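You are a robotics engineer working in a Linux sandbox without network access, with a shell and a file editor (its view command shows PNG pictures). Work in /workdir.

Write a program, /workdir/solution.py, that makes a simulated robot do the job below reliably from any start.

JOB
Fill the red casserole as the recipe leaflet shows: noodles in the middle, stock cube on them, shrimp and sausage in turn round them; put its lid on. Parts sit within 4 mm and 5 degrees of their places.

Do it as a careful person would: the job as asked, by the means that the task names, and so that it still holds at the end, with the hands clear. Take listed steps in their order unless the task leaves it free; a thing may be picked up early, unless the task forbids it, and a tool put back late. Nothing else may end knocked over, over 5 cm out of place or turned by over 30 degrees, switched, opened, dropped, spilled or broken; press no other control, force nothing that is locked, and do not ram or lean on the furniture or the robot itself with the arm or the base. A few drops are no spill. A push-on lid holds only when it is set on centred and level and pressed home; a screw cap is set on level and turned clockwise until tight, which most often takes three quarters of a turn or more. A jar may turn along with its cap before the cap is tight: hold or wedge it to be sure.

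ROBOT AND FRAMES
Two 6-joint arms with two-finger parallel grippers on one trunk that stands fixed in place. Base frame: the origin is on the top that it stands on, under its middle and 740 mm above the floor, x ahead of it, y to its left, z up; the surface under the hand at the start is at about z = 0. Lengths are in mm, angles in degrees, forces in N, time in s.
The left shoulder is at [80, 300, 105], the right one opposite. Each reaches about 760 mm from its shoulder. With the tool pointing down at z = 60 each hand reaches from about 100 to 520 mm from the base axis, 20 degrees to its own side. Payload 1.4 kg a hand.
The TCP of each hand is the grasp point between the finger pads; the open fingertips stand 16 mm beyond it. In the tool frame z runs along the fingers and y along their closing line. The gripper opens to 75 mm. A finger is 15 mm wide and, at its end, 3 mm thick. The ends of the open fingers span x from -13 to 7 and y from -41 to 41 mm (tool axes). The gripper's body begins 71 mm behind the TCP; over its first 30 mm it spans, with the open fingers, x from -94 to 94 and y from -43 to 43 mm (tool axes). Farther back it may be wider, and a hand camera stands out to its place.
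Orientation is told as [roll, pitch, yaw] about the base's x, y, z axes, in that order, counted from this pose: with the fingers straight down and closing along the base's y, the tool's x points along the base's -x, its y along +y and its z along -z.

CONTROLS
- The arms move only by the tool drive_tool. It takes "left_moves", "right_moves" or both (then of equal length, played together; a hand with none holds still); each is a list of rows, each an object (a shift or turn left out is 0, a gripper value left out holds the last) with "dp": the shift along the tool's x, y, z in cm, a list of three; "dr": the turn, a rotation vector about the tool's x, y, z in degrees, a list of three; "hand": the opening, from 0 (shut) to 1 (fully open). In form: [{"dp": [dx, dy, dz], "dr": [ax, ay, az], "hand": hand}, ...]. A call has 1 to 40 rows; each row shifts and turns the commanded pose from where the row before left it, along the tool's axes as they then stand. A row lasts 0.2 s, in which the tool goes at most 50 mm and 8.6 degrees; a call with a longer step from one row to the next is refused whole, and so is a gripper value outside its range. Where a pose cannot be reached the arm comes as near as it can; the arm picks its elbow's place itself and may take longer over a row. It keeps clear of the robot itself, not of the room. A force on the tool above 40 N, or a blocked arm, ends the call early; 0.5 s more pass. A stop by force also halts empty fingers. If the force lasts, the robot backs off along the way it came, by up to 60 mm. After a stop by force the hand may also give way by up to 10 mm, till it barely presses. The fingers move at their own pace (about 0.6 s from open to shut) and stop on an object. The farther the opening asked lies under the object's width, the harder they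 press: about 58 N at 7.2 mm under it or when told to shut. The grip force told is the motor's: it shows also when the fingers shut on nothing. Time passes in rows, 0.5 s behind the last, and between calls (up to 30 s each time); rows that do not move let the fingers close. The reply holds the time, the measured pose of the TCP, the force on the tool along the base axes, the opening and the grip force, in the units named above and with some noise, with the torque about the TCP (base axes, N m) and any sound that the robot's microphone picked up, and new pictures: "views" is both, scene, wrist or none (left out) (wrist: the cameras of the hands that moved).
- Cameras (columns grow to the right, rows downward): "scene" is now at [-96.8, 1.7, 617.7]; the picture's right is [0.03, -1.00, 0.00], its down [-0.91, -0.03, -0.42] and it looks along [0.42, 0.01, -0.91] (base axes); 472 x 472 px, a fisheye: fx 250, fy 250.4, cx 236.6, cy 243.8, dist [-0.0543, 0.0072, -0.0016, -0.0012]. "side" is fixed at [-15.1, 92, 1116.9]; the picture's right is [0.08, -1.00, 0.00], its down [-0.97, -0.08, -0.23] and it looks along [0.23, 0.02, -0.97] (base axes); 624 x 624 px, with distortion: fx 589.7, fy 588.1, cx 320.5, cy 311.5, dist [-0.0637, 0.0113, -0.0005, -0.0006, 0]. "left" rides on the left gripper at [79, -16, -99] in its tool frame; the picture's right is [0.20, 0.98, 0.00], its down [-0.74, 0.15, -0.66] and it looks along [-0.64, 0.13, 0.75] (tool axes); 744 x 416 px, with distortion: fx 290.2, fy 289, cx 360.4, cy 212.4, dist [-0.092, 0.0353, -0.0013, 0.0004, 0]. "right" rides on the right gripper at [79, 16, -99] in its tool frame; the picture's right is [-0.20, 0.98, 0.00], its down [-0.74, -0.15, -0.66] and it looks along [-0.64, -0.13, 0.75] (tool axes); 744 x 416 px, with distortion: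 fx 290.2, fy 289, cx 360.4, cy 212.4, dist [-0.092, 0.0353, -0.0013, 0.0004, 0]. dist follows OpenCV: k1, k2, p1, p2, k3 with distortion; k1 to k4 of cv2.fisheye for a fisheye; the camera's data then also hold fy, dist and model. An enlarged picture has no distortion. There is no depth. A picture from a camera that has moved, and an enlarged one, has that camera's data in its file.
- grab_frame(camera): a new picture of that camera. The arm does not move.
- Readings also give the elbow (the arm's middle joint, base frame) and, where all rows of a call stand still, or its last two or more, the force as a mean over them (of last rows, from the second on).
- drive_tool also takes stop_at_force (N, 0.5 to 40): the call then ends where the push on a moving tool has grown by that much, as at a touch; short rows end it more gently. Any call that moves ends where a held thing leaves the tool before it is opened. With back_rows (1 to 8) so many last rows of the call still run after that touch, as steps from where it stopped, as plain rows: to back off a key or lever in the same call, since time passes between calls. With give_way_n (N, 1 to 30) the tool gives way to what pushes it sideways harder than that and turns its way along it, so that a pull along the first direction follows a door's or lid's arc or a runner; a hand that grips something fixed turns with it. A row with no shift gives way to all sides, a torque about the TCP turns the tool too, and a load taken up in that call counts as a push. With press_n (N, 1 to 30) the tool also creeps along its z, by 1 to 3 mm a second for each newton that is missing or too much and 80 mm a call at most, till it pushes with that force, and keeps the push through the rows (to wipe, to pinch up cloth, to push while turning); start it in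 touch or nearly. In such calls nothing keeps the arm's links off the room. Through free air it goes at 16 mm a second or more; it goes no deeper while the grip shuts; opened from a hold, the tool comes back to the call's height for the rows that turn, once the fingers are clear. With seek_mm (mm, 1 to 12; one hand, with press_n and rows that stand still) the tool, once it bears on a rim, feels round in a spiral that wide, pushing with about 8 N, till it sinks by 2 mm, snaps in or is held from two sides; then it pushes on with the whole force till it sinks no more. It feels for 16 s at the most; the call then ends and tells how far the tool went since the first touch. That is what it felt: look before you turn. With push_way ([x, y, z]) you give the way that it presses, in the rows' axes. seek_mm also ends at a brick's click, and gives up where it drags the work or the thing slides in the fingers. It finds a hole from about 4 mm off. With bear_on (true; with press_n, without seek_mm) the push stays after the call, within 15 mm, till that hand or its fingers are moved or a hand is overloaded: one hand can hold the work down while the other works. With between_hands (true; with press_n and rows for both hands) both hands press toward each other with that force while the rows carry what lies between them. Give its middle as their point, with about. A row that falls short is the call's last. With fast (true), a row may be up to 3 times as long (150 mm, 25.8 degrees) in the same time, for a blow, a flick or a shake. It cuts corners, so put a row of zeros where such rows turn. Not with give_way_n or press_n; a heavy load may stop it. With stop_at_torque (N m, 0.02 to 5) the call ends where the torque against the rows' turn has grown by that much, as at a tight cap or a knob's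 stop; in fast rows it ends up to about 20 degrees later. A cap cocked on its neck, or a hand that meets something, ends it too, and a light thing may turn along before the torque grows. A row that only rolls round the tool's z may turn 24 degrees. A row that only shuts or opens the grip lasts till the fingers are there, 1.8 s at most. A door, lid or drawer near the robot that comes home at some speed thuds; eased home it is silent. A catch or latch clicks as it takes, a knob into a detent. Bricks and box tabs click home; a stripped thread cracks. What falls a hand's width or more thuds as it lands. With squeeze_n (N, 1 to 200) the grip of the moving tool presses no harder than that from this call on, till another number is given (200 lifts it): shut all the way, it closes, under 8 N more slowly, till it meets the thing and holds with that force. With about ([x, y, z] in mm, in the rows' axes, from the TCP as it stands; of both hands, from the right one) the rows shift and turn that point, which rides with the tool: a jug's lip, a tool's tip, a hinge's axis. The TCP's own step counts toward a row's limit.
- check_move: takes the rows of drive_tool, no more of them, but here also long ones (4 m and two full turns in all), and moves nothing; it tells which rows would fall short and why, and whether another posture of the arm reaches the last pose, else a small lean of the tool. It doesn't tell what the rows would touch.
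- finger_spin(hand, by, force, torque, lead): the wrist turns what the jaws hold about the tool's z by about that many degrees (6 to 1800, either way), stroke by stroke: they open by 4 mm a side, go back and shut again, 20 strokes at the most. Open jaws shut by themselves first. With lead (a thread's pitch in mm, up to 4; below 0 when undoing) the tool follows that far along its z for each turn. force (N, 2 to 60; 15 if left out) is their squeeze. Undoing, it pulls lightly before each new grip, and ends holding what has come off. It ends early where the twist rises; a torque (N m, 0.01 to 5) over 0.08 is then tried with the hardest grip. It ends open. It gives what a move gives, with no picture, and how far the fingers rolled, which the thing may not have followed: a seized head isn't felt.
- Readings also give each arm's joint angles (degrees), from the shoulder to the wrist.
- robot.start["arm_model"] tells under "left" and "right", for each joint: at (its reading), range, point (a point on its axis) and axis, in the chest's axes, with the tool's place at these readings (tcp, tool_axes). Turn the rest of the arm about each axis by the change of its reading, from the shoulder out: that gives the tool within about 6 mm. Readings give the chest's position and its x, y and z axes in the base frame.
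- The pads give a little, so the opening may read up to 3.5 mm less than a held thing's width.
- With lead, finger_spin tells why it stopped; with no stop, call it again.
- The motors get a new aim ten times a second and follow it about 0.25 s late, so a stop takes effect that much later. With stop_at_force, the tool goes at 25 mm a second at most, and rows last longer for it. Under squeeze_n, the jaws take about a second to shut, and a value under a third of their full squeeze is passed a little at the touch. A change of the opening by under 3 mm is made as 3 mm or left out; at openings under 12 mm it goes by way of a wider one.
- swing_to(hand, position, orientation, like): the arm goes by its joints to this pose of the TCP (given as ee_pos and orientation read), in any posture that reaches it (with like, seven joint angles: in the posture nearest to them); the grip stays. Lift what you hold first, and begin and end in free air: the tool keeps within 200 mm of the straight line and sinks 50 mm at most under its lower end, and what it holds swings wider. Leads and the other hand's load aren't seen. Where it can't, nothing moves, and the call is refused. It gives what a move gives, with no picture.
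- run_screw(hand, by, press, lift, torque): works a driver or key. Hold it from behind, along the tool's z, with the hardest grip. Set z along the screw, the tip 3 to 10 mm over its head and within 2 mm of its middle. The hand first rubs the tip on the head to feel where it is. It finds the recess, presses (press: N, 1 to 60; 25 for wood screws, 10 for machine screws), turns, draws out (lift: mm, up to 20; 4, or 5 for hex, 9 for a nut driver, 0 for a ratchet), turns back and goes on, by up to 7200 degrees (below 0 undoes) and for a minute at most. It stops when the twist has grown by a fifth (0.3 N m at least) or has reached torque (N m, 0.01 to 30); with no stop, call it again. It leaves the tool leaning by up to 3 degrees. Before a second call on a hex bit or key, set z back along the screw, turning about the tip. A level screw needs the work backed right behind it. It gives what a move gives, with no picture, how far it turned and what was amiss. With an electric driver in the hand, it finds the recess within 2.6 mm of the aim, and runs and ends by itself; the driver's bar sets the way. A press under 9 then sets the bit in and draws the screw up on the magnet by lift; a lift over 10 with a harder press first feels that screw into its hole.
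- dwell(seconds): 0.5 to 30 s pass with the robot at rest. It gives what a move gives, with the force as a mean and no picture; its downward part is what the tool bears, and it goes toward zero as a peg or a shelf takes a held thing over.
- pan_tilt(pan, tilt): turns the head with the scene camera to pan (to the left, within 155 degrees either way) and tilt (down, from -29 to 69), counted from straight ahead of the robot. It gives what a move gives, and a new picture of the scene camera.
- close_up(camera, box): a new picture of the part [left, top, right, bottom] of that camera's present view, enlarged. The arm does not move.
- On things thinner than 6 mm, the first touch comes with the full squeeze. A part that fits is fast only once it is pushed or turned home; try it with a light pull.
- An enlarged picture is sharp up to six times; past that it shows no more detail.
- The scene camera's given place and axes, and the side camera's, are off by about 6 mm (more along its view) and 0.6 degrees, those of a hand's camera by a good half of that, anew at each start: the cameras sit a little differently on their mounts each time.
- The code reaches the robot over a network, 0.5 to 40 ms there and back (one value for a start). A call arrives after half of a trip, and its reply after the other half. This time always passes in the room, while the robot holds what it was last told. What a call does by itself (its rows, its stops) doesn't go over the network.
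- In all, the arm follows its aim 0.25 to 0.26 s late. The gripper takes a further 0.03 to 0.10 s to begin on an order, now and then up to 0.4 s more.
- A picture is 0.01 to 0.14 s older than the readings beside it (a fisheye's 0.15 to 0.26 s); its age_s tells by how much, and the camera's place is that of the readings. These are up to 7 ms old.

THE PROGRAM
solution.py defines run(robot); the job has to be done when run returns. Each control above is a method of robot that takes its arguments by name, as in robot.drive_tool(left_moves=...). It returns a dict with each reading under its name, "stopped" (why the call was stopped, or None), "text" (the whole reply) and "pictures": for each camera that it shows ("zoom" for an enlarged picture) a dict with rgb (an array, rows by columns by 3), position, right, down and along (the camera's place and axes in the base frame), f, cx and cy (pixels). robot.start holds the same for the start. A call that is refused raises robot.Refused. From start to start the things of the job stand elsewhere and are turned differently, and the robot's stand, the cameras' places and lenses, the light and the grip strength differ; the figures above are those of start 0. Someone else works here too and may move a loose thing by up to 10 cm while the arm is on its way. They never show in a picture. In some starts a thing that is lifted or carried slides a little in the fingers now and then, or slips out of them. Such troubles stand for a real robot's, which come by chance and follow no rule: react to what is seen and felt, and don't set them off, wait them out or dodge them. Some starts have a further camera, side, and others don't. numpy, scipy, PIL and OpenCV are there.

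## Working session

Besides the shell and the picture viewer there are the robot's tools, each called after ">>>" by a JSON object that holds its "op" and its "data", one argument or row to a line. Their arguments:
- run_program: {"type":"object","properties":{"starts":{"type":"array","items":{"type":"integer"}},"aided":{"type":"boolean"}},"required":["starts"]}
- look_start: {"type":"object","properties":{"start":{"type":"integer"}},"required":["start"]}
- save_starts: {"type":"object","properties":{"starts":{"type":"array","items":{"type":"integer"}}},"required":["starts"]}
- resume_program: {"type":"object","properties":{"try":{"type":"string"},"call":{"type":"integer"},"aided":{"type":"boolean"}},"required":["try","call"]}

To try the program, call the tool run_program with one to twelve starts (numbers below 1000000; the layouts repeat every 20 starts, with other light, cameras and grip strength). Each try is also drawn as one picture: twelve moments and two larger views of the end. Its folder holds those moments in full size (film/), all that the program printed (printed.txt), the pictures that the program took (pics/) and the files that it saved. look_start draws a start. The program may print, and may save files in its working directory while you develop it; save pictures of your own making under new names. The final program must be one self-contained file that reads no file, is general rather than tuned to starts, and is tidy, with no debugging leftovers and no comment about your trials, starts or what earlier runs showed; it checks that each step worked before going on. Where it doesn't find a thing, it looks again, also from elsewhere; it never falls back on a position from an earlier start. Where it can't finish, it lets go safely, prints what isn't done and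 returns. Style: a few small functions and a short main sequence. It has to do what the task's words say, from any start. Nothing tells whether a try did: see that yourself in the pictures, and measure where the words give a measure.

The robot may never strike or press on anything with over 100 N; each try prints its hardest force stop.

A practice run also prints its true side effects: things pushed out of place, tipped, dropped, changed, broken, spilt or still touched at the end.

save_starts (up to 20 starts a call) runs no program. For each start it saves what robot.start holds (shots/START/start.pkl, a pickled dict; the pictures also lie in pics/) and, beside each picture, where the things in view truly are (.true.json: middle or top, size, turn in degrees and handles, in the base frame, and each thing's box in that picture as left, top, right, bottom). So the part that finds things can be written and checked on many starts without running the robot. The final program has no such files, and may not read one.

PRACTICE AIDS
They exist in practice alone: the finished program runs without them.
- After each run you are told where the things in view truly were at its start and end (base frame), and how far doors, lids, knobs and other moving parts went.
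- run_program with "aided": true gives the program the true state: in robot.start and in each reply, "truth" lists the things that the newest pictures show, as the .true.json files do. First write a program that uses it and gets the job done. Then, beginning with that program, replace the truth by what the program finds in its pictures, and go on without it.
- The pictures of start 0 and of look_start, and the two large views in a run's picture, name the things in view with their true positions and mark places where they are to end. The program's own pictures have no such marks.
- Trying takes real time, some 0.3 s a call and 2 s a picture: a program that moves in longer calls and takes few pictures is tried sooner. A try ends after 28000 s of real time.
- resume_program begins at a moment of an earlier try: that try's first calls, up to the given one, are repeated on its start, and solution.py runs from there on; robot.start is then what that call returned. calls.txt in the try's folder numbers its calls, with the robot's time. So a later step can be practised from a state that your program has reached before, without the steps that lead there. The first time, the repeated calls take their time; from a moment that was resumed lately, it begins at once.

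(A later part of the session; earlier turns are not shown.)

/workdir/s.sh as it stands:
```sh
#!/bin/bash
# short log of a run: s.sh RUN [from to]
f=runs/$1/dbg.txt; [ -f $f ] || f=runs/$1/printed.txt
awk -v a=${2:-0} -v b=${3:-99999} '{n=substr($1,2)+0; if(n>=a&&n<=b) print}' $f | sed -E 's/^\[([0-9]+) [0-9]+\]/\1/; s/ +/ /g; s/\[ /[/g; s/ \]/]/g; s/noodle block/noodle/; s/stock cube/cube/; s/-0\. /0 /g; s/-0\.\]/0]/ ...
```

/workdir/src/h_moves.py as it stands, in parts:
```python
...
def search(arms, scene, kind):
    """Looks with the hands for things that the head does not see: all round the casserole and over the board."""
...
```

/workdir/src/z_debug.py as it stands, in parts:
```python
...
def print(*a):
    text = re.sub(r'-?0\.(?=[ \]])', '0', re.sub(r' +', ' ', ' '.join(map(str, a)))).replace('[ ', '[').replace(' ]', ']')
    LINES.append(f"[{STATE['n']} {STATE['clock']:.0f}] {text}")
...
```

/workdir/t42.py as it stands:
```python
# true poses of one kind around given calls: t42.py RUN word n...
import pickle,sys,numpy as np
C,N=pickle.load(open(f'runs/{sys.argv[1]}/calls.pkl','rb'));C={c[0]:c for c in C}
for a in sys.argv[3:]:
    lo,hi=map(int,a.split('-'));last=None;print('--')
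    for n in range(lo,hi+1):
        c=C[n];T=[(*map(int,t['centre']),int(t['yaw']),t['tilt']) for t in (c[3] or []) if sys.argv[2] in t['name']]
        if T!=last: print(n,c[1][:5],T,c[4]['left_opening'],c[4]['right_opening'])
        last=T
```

```bash
cd /workdir && cat >> t44.py <<'E'
print()
def after(r):
    m=re.search(r'off \[(.*?)\] after <(.*?)> x \[(.*?)\]',r['rest'])
    if not m: return r['rest'][:5]+r['rest'][28:52]
    off=np.array(m[1].split(),float);a=np.array([float(x.strip('t')) for x in m[2].split()]);x=np.array(m[3].split(),float)/100;y=np.array([-x[1],x[0]])
    d=a[:2]-np.array(r['b'][:2])-off[:2];return f"held {r['rest'][5:9]} moved x {d@x:.1f} y {d@y:.1f} yaw {a[3]-r['b'][3]:.0f} offz {off[2]}"
for r in sorted(rows,key=lambda r:(r['tilt'],r['yaw'],r['gap']+r['dz']+r['up'])):
    if r['tilt']!=-38 or r['yaw']<110: print(r['run'],r['nop'][:3],r['tilt'],r['yaw'],'h %.1f'%(r['gap']+r['up']),'dz',r['dz'],'s',r['side'],'N',r['N'],'open',r['open'],'sh %.0f'%np.hypot(r['c'][0]-r['b'][0],r['c'][1]-r['b'][1]),after(r))
E
python t44.py 022 | sed -n '/^$/,$p'
```

```text
12  -38 95 h -1.8 dz 0.2 s -2.9 N 15 open 37.9 sh 1 held 37.9 moved x 1.2 y -1.5 yaw 0 offz 0.7
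13  -38 95 h -1.2 dz -0.2 s -1.2 N 15 open 38.0 sh 3 held 37.6 moved x 1.5 y -2.2 yaw 5 offz -0.3
2  -38 95 h -0.6 dz -0.7 s -2.7 N 6 open 38.8 sh 3 held 38.8 moved x -0.2 y -1.1 yaw 2 offz 0.0
10  -38 95 h -0.7 dz -0.6 s 3.3 N 6 open 37.8 sh 0 held 37.6 moved x 0.1 y -2.1 yaw 2 offz -0.1
13  -38 95 h -1.0 dz -0.2 s 2.8 N 15 open 38.0 sh 1 held 38.0 moved x 1.4 y 1.6 yaw 2 offz 0.1
2  -38 95 h -1.2 dz 0.1 s 1.8 N 6 open 37.2 sh 1 held 37.8 moved x -0.5 y 0.3 yaw -1 offz 0.4
12  -38 95 h -3.1 dz 2.1 s -2.4 N 15 open 38.1 sh 1 held 37.8 moved x 0.8 y -0.9 yaw 1 offz 2.4
12  -38 95 h -0.6 dz -0.3 s 0.8 N 6 open 39.3 sh 0 held 38.2 moved x 0.5 y -1.7 yaw -2 offz 0.5
13  -38 95 h -0.6 dz -0.2 s -1.7 N 15 open 37.6 sh 1 held 37.6 moved x 0.7 y -0.5 yaw 0 offz -0.1
12  -38 95 h -1.1 dz 0.6 s -2.6 N 6 open 38.2 sh 1 held 38.2 moved x 0.7 y -1.8 yaw 0 offz 1.0
10  -38 95 h 0.7 dz -1.1 s 1.2 N 15 open 38.0 sh 0 held 38.0 moved x 1.2 y -0.6 yaw -1 offz -0.2
2  -38 95 h 0.5 dz -0.7 s 2.0 N 6 open 38.2 sh 2 held 38.2 moved x 0.1 y -0.9 yaw 1 offz -1.4
9  -38 95 h 0.6 dz -0.7 s 1.5 N 15 open 38.1 sh 2 held 38.1 moved x 0.9 y -2.5 yaw 2 offz -0.3
9  -38 95 h -1.0 dz 1.1 s 0.4 N 15 open 37.8 sh 1 held 37.8 moved x 0.6 y -0.1 yaw -5 offz 0.7
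10  -38 95 h 1.4 dz -1.1 s 2.7 N 15 open 37.4 sh 1 held 37.4 moved x -0.7 y 0.1 yaw 0 offz 0.0
13  -38 95 h 0.9 dz -0.5 s 0.1 N 15 open 37.6 sh 1 held 37.6 moved x -0.1 y 0.8 yaw -2 offz 0.7
9  -38 95 h 0.4 dz 0.3 s 2.9 N 6 open 38.1 sh 2 held 38.1 moved x -0.7 y -1.1 yaw 0 offz 0.4
13  -38 95 h -0.5 dz 1.3 s 2.6 N 6 open 38.9 sh 1 LOST ed: it fell short
10  -38 95 h 1.7 dz -0.8 s 1.9 N 6 open 39.0 sh 0 held 38.9 moved x 0.5 y 0.4 yaw 1 offz -0.2
9  -38 95 h 0.8 dz 0.2 s 0.6 N 6 open 38.6 sh 2 held 38.6 moved x 0.7 y -1.8 yaw 1 offz 0.1
13  -38 95 h 1.3 dz -0.2 s -1.5 N 15 open 38.0 sh 1 held 38.0 moved x 0.0 y -0.6 yaw 1 offz -0.7
10  -38 95 h 1.7 dz -0.4 s -1.7 N 15 open 37.6 sh 1 held 37.6 moved x 0.5 y 0.1 yaw 1 offz -0.2
9  -38 95 h 0.7 dz 0.7 s -3.3 N 15 open 37.5 sh 2 held 37.5 moved x 0.4 y -1.6 yaw 0 offz 0.2
13  -38 95 h 2.0 dz 0.5 s 1.2 N 15 open 37.6 sh 2 held 37.6 moved x 0.1 y 0.1 yaw -3 offz 0.6
12  -38 95 h 1.6 dz 1.0 s 1.0 N 6 open 39.1 sh 0 held 38.9 moved x 0.5 y -0.7 yaw 0 offz 0.6
2  -38 95 h 2.3 dz 0.4 s -2.9 N 6 open 38.8 sh 0 held 38.8 moved x 0.0 y -0.5 yaw -1 offz 0.4
12  -38 95 h 1.7 dz 1.2 s -2.7 N 15 open 0.0 sh 23 held 0.0  moved x 20.6 y 13.2 yaw 3 offz 0.3
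12  -38 95 h 2.8 dz 0.7 s -0.6 N 15 open 37.2 sh 1 held 37.2 moved x 1.8 y -6.1 yaw 8 offz 0.0
6  -38 95 h 3.5 dz 0.1 s -3.3 N 6 open 0.0 sh 21 LOST ed: it fell short
13  -38 95 h 3.0 dz 1.2 s 0.4 N 15 open 35.0 sh 4 LOST ed: stopped in row 5 (ri
10  -38 105 h -1.1 dz -1.3 s 1.6 N 15 open 37.6 sh 1 held 37.6 moved x 1.1 y -1.2 yaw -1 offz -0.6
2  -38 105 h -0.4 dz -1.1 s -1.8 N 15 open 37.6 sh 1 held 37.6 moved x 0.5 y -0.5 yaw 0 offz -0.2
2  -38 105 h -0.5 dz -0.7 s 1.0 N 6 open 38.4 sh 2 held 38.4 moved x 1.1 y -1.4 yaw 0 offz 0.1
10  -38 105 h 0.2 dz -1.4 s -2.2 N 15 open 35.6 sh 1 LOST ed: stopped in row 5 (ri
6  -38 105 h -0.2 dz -0.7 s 1.3 N 15 open 37.4 sh 1 held 37.4 moved x 1.6 y 1.2 yaw 0 offz -0.4
9  -38 105 h -0.3 dz 0.1 s -2.4 N 6 open 38.9 sh 3 held 38.6 moved x -0.7 y -2.3 yaw 2 offz 0.6
9  -38 105 h -1.2 dz 1.3 s -1.3 N 6 open 39.2 sh 2 held 39.2 moved x -0.4 y -0.9 yaw 0 offz 1.1
6  -38 105 h -1.3 dz 1.5 s 1.2 N 15 open 37.8 sh 3 held 37.4 moved x 0.6 y -0.8 yaw 2 offz 0.9
6  -38 105 h 0.9 dz -0.6 s 2.7 N 6 open 38.2 sh 0 held 38.2 moved x -0.0 y 1.4 yaw -1 offz 0.5
12  -38 105 h -0.1 dz 0.5 s -3.0 N 15 open 37.2 sh 1 LOST ed: stopped in row 5 (ri
12  -38 105 h 1.0 dz -0.0 s 2.6 N 6 open 38.4 sh 0 held 38.4 moved x -0.6 y -0.1 yaw 0 offz 0.3
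9  -38 105 h 0.2 dz 1.0 s -2.9 N 15 open 37.5 sh 2 held 37.5 moved x 0.5 y -1.4 yaw 1 offz 0.5
12  -38 105 h 1.1 dz 0.3 s 0.8 N 6 open 37.9 sh 3 held 38.5 moved x 1.2 y -2.1 yaw 0 offz 0.0
12  -38 105 h 1.2 dz 0.5 s -0.1 N 6 open 38.5 sh 3 LOST ed: stopped in row 5 (ri
12  -38 105 h 1.5 dz 0.3 s -1.3 N 15 open 0.0 sh 18 held 0.0  moved x 6.7 y 17.2 yaw 25 offz 0.4
9  -38 105 h 0.8 dz 1.1 s 0.5 N 6 open 38.9 sh 4 held 38.9 moved x -0.2 y -2.6 yaw -1 offz 1.1
9  -38 105 h 2.0 dz 1.0 s -3.4 N 15 open 34.7 sh 1 LOST ed: stopped in row 4 (ri
12  -38 105 h 2.4 dz 1.1 s -3.2 N 6 open 36.0 sh 1 LOST ed: stopped in row 4 (ri
6  -38 105 h 2.5 dz 1.9 s 0.1 N 6 open 0.0 sh 17 held 0.0  moved x 17.3 y 15.0 yaw -10 offz 0.5
10 nop -20 95 h 1.0 dz -1.5 s 0.0 N 6 open 38.6 sh 1 held 38.6 moved x -0.7 y -1.1 yaw -2 offz 0.4
2  -20 95 h 0.5 dz -0.9 s 0.0 N 15 open 37.6 sh 4 held 37.8 moved x 3.6 y -1.8 yaw 4 offz 0.3
13  -20 95 h 0.2 dz -0.5 s 0.0 N 15 open 0.0 sh 0 LOST ed: stopped in row 2 (ri
6 nop -20 95 h 1.2 dz -1.5 s 0.0 N 15 open 37.8 sh 0 held 37.8 moved x -0.5 y -0.7 yaw 2 offz -0.5
2  -20 95 h 1.1 dz -0.8 s 0.0 N 15 open 37.8 sh 1 held 37.8 moved x 2.8 y -0.1 yaw 0 offz 0.8
10  -20 95 h 1.2 dz -0.5 s 0.0 N 15 open 37.6 sh 1 held 37.6 moved x 3.8 y -0.2 yaw 2 offz 0.8
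6  -20 95 h 1.6 dz 0.1 s 0.0 N 15 open 37.4 sh 1 LOST ed: it fell short
6  -20 95 h 1.1 dz 1.0 s 0.0 N 15 open 38.2 sh 1 held 38.2 moved x 2.8 y 0.9 yaw 0 offz 4.9
6  -20 95 h 2.2 dz 1.2 s 0.0 N 15 open 37.8 sh 1 LOST ed: stopped in row 2 (ri
2  -20 105 h 1.0 dz -0.9 s 0.0 N 6 open 38.8 sh 1 held 38.8 moved x 2.6 y -0.1 yaw 0 offz 0.3
13  -20 105 h 1.0 dz -0.6 s 0.0 N 6 open 38.0 sh 0 held 38.3 moved x 2.0 y 3.6 yaw -3 offz 0.5
12  -20 105 h 0.7 dz 0.2 s 0.0 N 15 open 37.8 sh 0 held 37.8 moved x 2.7 y 1.1 yaw -1 offz 0.4
10  -20 105 h 2.5 dz -1.2 s 0.0 N 15 open 37.6 sh 2 held 37.6 moved x 2.4 y -1.4 yaw 1 offz 0.0
2  -20 105 h 0.7 dz 1.1 s 0.0 N 6 open 39.0 sh 1 held 39.0 moved x 2.3 y -1.9 yaw -1 offz -0.6
2  -20 115 h 1.5 dz -1.0 s 0.0 N 15 open 35.3 sh 3 held 35.3 moved x 4.4 y -0.7 yaw -10 offz -0.2
12  -20 115 h 0.6 dz 0.3 s 0.0 N 6 open 23.9 sh 4 held 0.0  moved x 1.4 y 4.9 yaw -11 offz 6.9
12  -20 115 h 0.8 dz 1.2 s 0.0 N 15 open 36.5 sh 1 LOST ed: stopped in row 4 (ri
13  -20 115 h 1.0 dz 3.4 s 0.0 N 6 open 0.0 sh 0 held 0.0  moved x 0.8 y 0.3 yaw 5 offz -0.5
2  0 95 h 0.4 dz -1.5 s 0.0 N 15 open 37.8 sh 0 held 37.6 moved x 3.4 y -2.4 yaw -5 offz 0.8
2  0 95 h 0.6 dz -0.3 s 0.0 N 6 open 38.6 sh 3 held 38.6 moved x 5.0 y -1.0 yaw 1 offz 1.0
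6 nop 0 95 h 0.9 dz -0.2 s 0.0 N 15 open 38.2 sh 3 held 37.8 moved x 1.1 y -1.6 yaw -2 offz 0.4
6  0 95 h 1.1 dz -0.4 s 0.0 N 6 open 38.6 sh 1 held 38.6 moved x 4.0 y 1.1 yaw -3 offz 0.8
9  0 95 h 0.5 dz 0.9 s 0.0 N 15 open 37.5 sh 2 held 37.5 moved x 3.8 y -0.4 yaw -1 offz 1.6
2  0 95 h 2.5 dz -0.8 s 0.0 N 6 open 38.8 sh 1 held 39.0 moved x 3.6 y -0.5 yaw -2 offz 0.6
9  0 95 h 1.0 dz 0.8 s 0.0 N 15 open 38.1 sh 1 held 38.1 moved x 1.2 y -3.0 yaw 4 offz 2.7
10  0 95 h 2.0 dz 0.4 s 0.0 N 6 open 38.6 sh 2 LOST ed: stopped in row 5 (ri
6  0 95 h 2.1 dz 1.3 s 0.0 N 6 open 38.6 sh 1 held 38.6 moved x 3.1 y 0.0 yaw -2 offz -0.9
2  0 95 h 1.1 dz 3.6 s 0.0 N 6 open 0.0 sh 0 held 0.0  moved x 1.3 y -1.0 yaw 4 offz 0.3
10 nop 0 105 h 0.2 dz -0.9 s 0.0 N 6 open 38.2 sh 0 held 38.2 moved x 0.2 y -1.8 yaw 0 offz -0.9
13  0 105 h 1.6 dz -2.3 s 0.0 N 6 open 38.9 sh 0 held 38.9 moved x 1.8 y 1.6 yaw 5 offz 3.5
9  0 105 h 0.5 dz -0.8 s 0.0 N 15 open 38.1 sh 3 held 38.1 moved x 5.0 y -1.7 yaw 3 offz 1.4
12  0 105 h 1.0 dz -1.0 s 0.0 N 6 open 37.7 sh 1 held 38.2 moved x 2.0 y -1.5 yaw -0 offz 0.5
9  0 105 h 0.2 dz 0.0 s 0.0 N 6 open 38.6 sh 1 held 38.9 moved x 4.7 y -1.3 yaw -2 offz 0.4
10 nop 0 105 h 1.5 dz -0.5 s 0.0 N 6 open 38.4 sh 1 held 38.4 moved x 0.6 y 0.6 yaw -4 offz -0.3
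6  0 105 h 1.3 dz 1.0 s 0.0 N 6 open 38.6 sh 0 held 38.6 moved x 4.0 y -0.5 yaw -2 offz 0.1
12  0 105 h 1.0 dz 1.6 s 0.0 N 6 open 38.6 sh 1 held 38.6 moved x 4.9 y 0.5 yaw -3 offz 1.4
12  0 105 h 0.8 dz 2.2 s 0.0 N 6 open 38.8 sh 1 held 38.8 moved x 5.6 y 0.8 yaw -8 offz 0.5
9  0 105 h 1.4 dz 1.8 s 0.0 N 6 open 38.9 sh 1 held 38.9 moved x 0.9 y -2.0 yaw 5 offz 1.8
13  0 115 h 0.9 dz -1.4 s 0.0 N 6 open 35.6 sh 3 held 36.6 moved x 5.0 y 3.7 yaw -4 offz 0.1
10 nop 0 115 h 1.9 dz -2.2 s 0.0 N 6 open 37.7 sh 3 held 37.7 moved x 1.0 y 0.7 yaw -2 offz -0.9
6  0 115 h 1.8 dz -2.1 s 0.0 N 6 open 37.4 sh 1 held 37.4 moved x 1.0 y 4.1 yaw 1 offz -0.3
12  0 115 h 0.6 dz -0.8 s 0.0 N 6 open 37.8 sh 0 held 37.8 moved x 5.0 y 0.4 yaw 2 offz 0.7
13  0 115 h 1.5 dz -1.2 s 0.0 N 6 open 37.6 sh 3 held 37.6 moved x 5.0 y 2.0 yaw 0 offz 0.5
10 nop 0 115 h 1.6 dz -0.7 s 0.0 N 15 open 37.0 sh 2 held 37.1 moved x -1.1 y 2.3 yaw -3 offz 0.0
9  0 115 h 2.3 dz 0.0 s 0.0 N 6 open 36.7 sh 1 held 37.2 moved x 5.6 y 0.5 yaw 1 offz 2.1
9  0 115 h 1.5 dz 1.9 s 0.0 N 15 open 37.0 sh 0 held 37.0 moved x 1.9 y 0.0 yaw 4 offz 1.7
```

```bash
cd /workdir && ./s.sh 021_start8 72 420 | grep -v ' ring \| size \| held \|hover' | cut -c1-130; python t42.py 021_start8 '' 285-286 | cut -c1-400
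```

```text
72 cal right 10 [0.1 0.3] [[-0.1, 9.5, -3.3, 0.1, -0.8, 0.0], [1.0, 0.8, -7.7, 0.1, 0.1, 0.0], [0.2, 0.1, -0.6, -0.1, 0.6, -1.9]]
79 
80 move noodle [304 -50 21] left 5 -> [243 143 17] 0.0
94 grip 43.3 of 46.0 left [1.4 -1.6 0.8 0.5 0.6 -0.1]
104 down [-0.1 -0.4 -0.2 -1 0.5 -0.1] error [0 0 0]
116 no0.23
117 move noodle [392 -21 21] left 22 -> [245 200 17] 0.0
134 grip 43.3 of 46.0 left [0.8 -0.5 0.2 0.1 0.1 0.1]
145 down [0.6 0.8 0.2 -0.2 0.1 0.2] error [0 0 0]
158 no0.25 no3.09
158 push left [-23 0] 12.3 8.0
180 no0.24 no0.63
181 move shrimp [227 -23 17] left 17 -> [219 244 12] 0.0
195 grip 38.5 of 41.1 left [0.3 -1 -1.2 -0.2 0.1 -0.1]
202 down [-0.5 -0.7 0 0.6 1.4 -0.1] error [0 0 0]
216 no0.21 no0.63 sh0.37
217 move shrimp [170 -25 17] left 18 -> [167 142 12] 0.0
229 grip 38.5 of 41.1 left [-0.2 1.6 0.2 0.1 0.4 0.3]
240 down [-0.6 0.3 1.7 0.2 -0.1 0] error [0 0 0]
255 no0.17 no0.60 sh0.37 sh0.71
256 move shrimp [168 142 13] left 23 -> [167 142 12] 0.0
276 grip 38.9 of 41.1 left [3.3 0 -1.7 0.2 1.1 0]
287 down [0 0.2 -0.9 0.6 0.1 -0.1] error [0.3 -0.4 0.5]
288 STOP None ["left hand out of reach, approached as far as the arm can: row 1 (row 1: the arm can't take that pose from this pos
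288 Looking again: the left arm was stopped: it fell short
301 no1.45 no0.92 sh0.38 sh0.12
301 push left [0 45] 2.6 7.0
313 STOP stopped in row 2 (left hand): the force on the tool passed its limit at 40 N (the readings are from after the stop); the 
313 Looking again: the left arm was stopped: stopped in row 2 (left hand): the force on the tool passed its limit at 40 N (the rea
326 no1.41 sh0.34 sh0.14 no3.21
326 push right [0 45] 4.1 7.0
365 no0.94 sh0.33 sh0.14 no3.22
365 push right [0 -45] 1.8 35.0
398 sh0.35 sh0.13 no3.26 no2.39
398 push right [0 45] 8.9 7.0
399 STOP None ['right hand out of reach, approached as far as the arm can: row 21 (row 21: joint 4 at its end (1 is at the shoulde
399 Looking again: the right arm was stopped: it fell short
411 sh0.34 sh0.13 no3.26 no2.41
411 push right [0 45] 8.9 7.0
--
285 drive [(242, 159, 34, -91, 0), (164, 135, 13, 83, 1), (110, -167, 18, -107, 23), (162, -95, 16, 10, 0), (233, -131, 23, 77, 0), (216, 238, 12, -8, 0), (524, -158, 14, -28, 0), (465, -126, 7, -107, 0), (379, -179, 23, -151, 0), (246, 139, 17, 88, 0), (246, 185, 17, 88, 0), (217, -191, 19, -88, 0), (285, 406, 29, -88, 0), (276, -93, 5, -90, 0), (383, -407, 70, -90, 2), (382, -452, 70, -90, 2)] 3
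286 drive [(242, 159, 34, -91, 0), (165, 133, 13, 82, 0), (110, -167, 18, -107, 23), (162, -95, 16, 10, 0), (233, -131, 23, 77, 0), (216, 238, 12, -8, 0), (524, -158, 14, -28, 0), (465, -126, 7, -107, 0), (379, -179, 23, -151, 0), (246, 139, 17, 88, 0), (246, 185, 17, 88, 0), (217, -191, 19, -88, 0), (285, 406, 29, -88, 0), (276, -93, 5, -90, 0), (383, -407, 70, -90, 2), (382, -452, 70, -90, 2)] 3
```

```bash
cd /workdir && ./s.sh 021_start3 328 1060 | grep -v ' ring \| size \| held \|hover' | cut -c1-110 | uniq -f1 | head -100
```

```text
328 no0.15 no0.40 sh0.23
329 move shrimp [126 -196 17] right 40 -> [285 -155 16] 0.0
355 grip 37.8 of 42.7 left [-4.7 1.8 0.8 -0.1 -0.5 0]
366 down [0.4 -0.4 0 -0.5 -0.5 -0.1] error [0 0 0]
367 STOP None ["right hand out of reach, approached as far as the arm can: row 1 (row 1: the arm can't take th
367 Looking again: the right arm was stopped: it fell short
379 no0.14 no0.39 sh0.19
380 move shrimp [296 -161 17] right 20 -> [171 13 12] 0.0
402 grip 38.4 of 41.1 left [-0.3 -1.2 0.7 0 -0.9 0.1]
409 down [0 -0.4 1.1 -0.4 0 -0.2] error [0 0 0]
424 no0.15 no0.43 sh0.38 sh0.75
425 move shrimp [174 12 13] left 18 -> [171 13 12] 0.0
453 grip 36.5 of 41.1 left [-1.8 -4 -3.2 0.6 -0.2 0]
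467 down [0.9 0.7 -1 1 -0.8 0] error [-0.9 0 0.5]
482 no0.22 no0.24 sh0.25 sh3.26
483 move shrimp [168 9 13] right 85 -> [165 -140 16] 0.0
499 grip 36.6 of 40.8 left [0.6 -0.4 1.5 0 1.3 0.2]
506 down [0.1 0.4 -0.2 1.1 0 0.7] error [1.2 -1.6 1.4]
520 no1.15 no0.80 sh0.42
521 move noodle [248 21 15] left 1421 -> [247 7 17] 0.0
554 Looking again: the fingers have no room beside the noodle
567 no0.95 no0.73 sh0.21
568 move noodle [248 20 15] right 1199 -> [247 7 17] 0.0
598 Looking again: the fingers have no room beside the noodle
610 no0.95 no0.75 sh0.16
611 move noodle [248 20 14] right 1164 -> [315 -170 21] 0.0
649 Looking again: the fingers have no room beside the noodle
661 no0.82 no0.72 sh0.11
662 move shrimp [165 -144 17] right 17 -> [171 13 12] 0.0
675 grip 39.0 of 41.1 left [0.5 0 0.7 -0.3 1.2 -0.9]
684 down [-0.1 0.5 1.1 0.4 0.3 0] error [0 0 0]
699 no1.20 no0.84 sh0.42 sh0.43
699 push left [-23 0] 3.2 8.0
736 sh0.22 sh0.29 no2.02 no2.73
736 push right [23 0] 7.9 26.0
764 sh0.40 sh0.40 no1.07 no1.10
764 push left [23 30] 2.6 54.0
804 sh0.17 sh0.29 no1.30 no1.16
804 push left [-23 -30] 5.2 10.0
836 sh0.38 sh0.26 no3.59 no2.16
836 push right [23 0] 7.9 29.0
863 sh1.18 sh0.43 no2.98 no1.04
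863 push right [0 45] 11.4 8.0
891 sh1.18 sh0.38 no0.90 no0.97
892 move shrimp [277 -40 14] left 37 -> [274 -36 12] 0.0
904 grip 38.2 of 41.1 left [-1.1 0.2 0.4 0.4 0.1 -0.9]
917 sh0.33 no0.97 no0.91
917 push left [0 -45] 3.2 7.0
944 sh0.30 no1.42 no1.13
944 push right [0 45] 3.7 8.0
984 sh0.47 no1.39 no0.55
984 push right [0 45] 4.1 7.0
1021 sh0.47 no1.11 no0.56
1021 push right [0 45] 2.5 7.0
1057 sh0.44 no1.25 no0.67
1057 push left [0 -45] 3.2 7.0
```

```bash
cd /workdir && grep -h STOP runs/021_*/printed.txt runs/022_*/dbg.txt | grep -v 'left the tool' | cut -c1-330 | sed 's/hand out of reach, approached as far as the arm can//' | awk 'NR<=26'; python t42.py 021_start8 noodle 256-290 301-314
```

```text
[720 998] STOP None ["right : row 2 (row 2: the arm would meet the robot's body; short by 3.0 mm and 1.0 degrees)"] [ 85.6   1.1 127.4  73.    2.4  -9.9] [ 85.7   2.5 126.2  70.8   0.6 -10.4]
[722 999] STOP None ["right : row 1 (row 1: the arm would meet the robot's body; short by 8.0 mm and 1.0 degrees)"] [ 84.7   4.7 130.8  64.8  -1.  -11.5] [ 85.8   2.5 126.2  70.8   0.6 -10.4]
[723 1002] STOP None ['right : row 12 (row 12: joint 4 at its end (1 is at the shoulder); short by 6.0 mm and 1.0 degrees)'] [ 85.9  -2.8 108.3  84.1   2.3  -9.8] [ 85.4   2.7 111.2  86.4   1.7 -10.4]
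[724 1002] STOP None ['right : row 2 (row 2: joint 4 at its end (1 is at the shoulder); short by 20.0 mm and 2.0 degrees)'] [ 85.1   6.8 102.1  87.5   1.9 -10.7] [ 85.2   2.7 107.   86.6   1.7 -10.3]
[955 1301] STOP None ['right : row 9 (row 9: joint 4 at its end (1 is at the shoulder); short by 6.0 mm and 0.0 degrees)'] [ 44.4  20.4  79.6  86.6 -14.3  38.1] [ 45.5  22.9  76.8  86.5 -11.4  39.5]
[1302 1765] STOP stopped in row 1 (left hand): the force on the tool passed its limit at 40 N (the readings are from after the stop); the commanded pose is now the measured one [] [-34.1   0.8 110.9  59.6   0.6  -0.9] [-34.5  -1.8 108.8  62.7  -1.3  -1.8]
[367 572] STOP None ["right : row 1 (row 1: the arm can't take that pose from this posture; short by 0.0 mm and 3.0 degre"] [ 17.6  15.5 112.4  58.9  -7.9  51.2] [ 17.9  17.1 111.5  61.5  -9.4  50.3]
[325 504] STOP None ["right : row 3 (row 3: the arm would meet the robot's body; short by 9.0 mm and 0.0 degrees)"] [ 83.8  16.4 111.3  63.6  41.8 103.6] [ 82.8  14.9 108.7  67.1  40.4 104.2]
[369 582] STOP None ["left : row 11 (row 11: the arm would meet the robot's body; short by 7.0 mm and 0.0 degrees)"] [-77.7   4.9 119.5  38.9 -28.  -54.2] [-77.9   3.4 116.9  42.5 -29.6 -54.2]
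[593 924] STOP stopped in row 16 (right hand): the force on the tool passed its limit at 40 N (the readings are from after the stop); the commanded pose is now the measured one [] [  2.1  49.8  45.   77.4 -29.6  73.9] [ -0.4  43.2  47.7  79.2 -26.1  67.3]
[288 472] STOP None ["left : row 1 (row 1: the arm can't take that pose from this posture; short by 0.0 mm and 4.0 degree"] [-48.4  -5.3 135.1  52.5   1.3 -56.4] [-48.4  -6.5 134.7  50.5   0.3 -55.5]
[313 515] STOP stopped in row 2 (left hand): the force on the tool passed its limit at 40 N (the readings are from after the stop); the commanded pose is now the measured one [] [-35.3   9.5 119.8  49.1   0.9  57.1] [-35.5   6.1 122.   49.3  -1.9  56.5]
[399 635] STOP None ['right : row 21 (row 21: joint 4 at its end (1 is at the shoulder); short by 10.0 mm and 2.0 degrees'] [ 60.2  53.2  27.7  83.4 -13.  -27.4] [ 52.8  50.5  21.3  87.4 -10.  -24.4]
[75 120] STOP None ["right : row 1 (row 1: the arm would meet the robot's body; short by 11.0 mm and 3.0 degrees)"] [85.7 17.2 109.4 45.5 35.3 76.3] [85.5 15.5 109. 44.1 37. 77.]
[380 635] STOP None ["right : row 1 (row 1: the arm would meet the robot's body; short by 3.0 mm and 1.0 degrees)"] [84. 19.4 109.9 40.1 38.4 71.8] [83.6 15.9 109.3 41.7 35.9 73.]
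[413 689] STOP None ["right : row 1 (row 1: the arm can't take that pose from this posture; short by 0.0 mm and 5.0 degre"] [58.5 -9.3 140.7 12.7 -15.6 -20.3] [59.3 -9.4 140.1 10.3 -16.2 -21.7]
[462 762] STOP stopped in row 2 (right hand): the force on the tool passed its limit at 40 N (the readings are from after the stop); the commanded pose is now the measured one [] [68.3 -7.8 138.5 7.1 8.1 8.] [67.7 -10.7 143.5 2.5 5.6 6.4]
[748 925] STOP None ["right : row 1 (row 1: the arm can't take that pose from this posture; short by 0.0 mm and 4.0 degre"] [67.1 1.1 133.2 8.9 7.9 12.1] [67.6 -0.2 132.3 6.8 9.4 11.4]
[101 163] STOP None ["right : row 1 (row 1: the arm can't take that pose from this posture; short by 0.0 mm and 3.0 degre"] [55.6 -14.7 142.2 31.5 31. 55.6] [56.4 -13.3 141.6 28.6 32.6 56.8]
[97 149] STOP None ["right : row 1 (row 1: the arm would meet the robot's body; short by 6.0 mm and 3.0 degrees)"] [78.5 -2.3 135.6 56.1 34.2 102.8] [78. -3.9 135.1 56.9 35.6 101.5]
[110 168] STOP None ["right : row 1 (row 1: the arm would meet the robot's body; short by 13.0 mm and 2.0 degrees)"] [76.6 -4.3 130 63.5 33.3 105.] [77.2 -1.1 133.7 58.2 35.8 104.1]
[147 218] STOP stopped in row 2 (right hand): the force on the tool passed its limit at 40 N (the readings are from after the stop); the commanded pose is now the measured one [] [16.9 12.4 123.5 60 38.2 108.] [13.8 5.9 119.4 66.7 33.6 108.4]
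[650 994] STOP None ["right : row 1 (row 1: the arm would meet the robot's body; short by 9.0 mm and 0.0 degrees)"] [79.2 6.4 127.2 21.1 28.4 42.3] [78.7 4.3 125. 24.7 27.1 43.1]
--
256 check [(242, 134, 17, 90, 0), (245, 180, 17, 90, 0)] None None
267 drive [(242, 134, 17, 90, 1), (245, 180, 17, 90, 0)] 51.1 75.1
268 drive [(242, 133, 18, 90, 4), (245, 180, 17, 90, 0)] 51.1 75.1
270 drive [(242, 128, 24, 90, 21), (245, 180, 17, 90, 0)] 51.1 75.1
271 drive [(243, 133, 17, 90, 0), (245, 180, 17, 90, 0)] 50.7 75.1
274 drive [(243, 133, 17, 90, 0), (245, 181, 17, 90, 0)] 50.7 75.1
276 drive [(243, 137, 17, 88, 0), (245, 183, 17, 88, 0)] 38.9 75.1
277 drive [(246, 139, 17, 88, 0), (246, 185, 17, 88, 0)] 38.9 75.1
--
301 drive [(246, 139, 17, 88, 0), (246, 185, 17, 88, 0)] 47.0 75.1
311 drive [(246, 139, 17, 88, 0), (246, 185, 15, 87, 0)] 0.0 75.1
312 drive [(246, 139, 17, 88, 0), (247, 185, 16, 87, 1)] 0.0 75.1
313 drive [(246, 138, 17, 88, 0), (231, 187, 16, 89, 0)] 0.0 75.1
```

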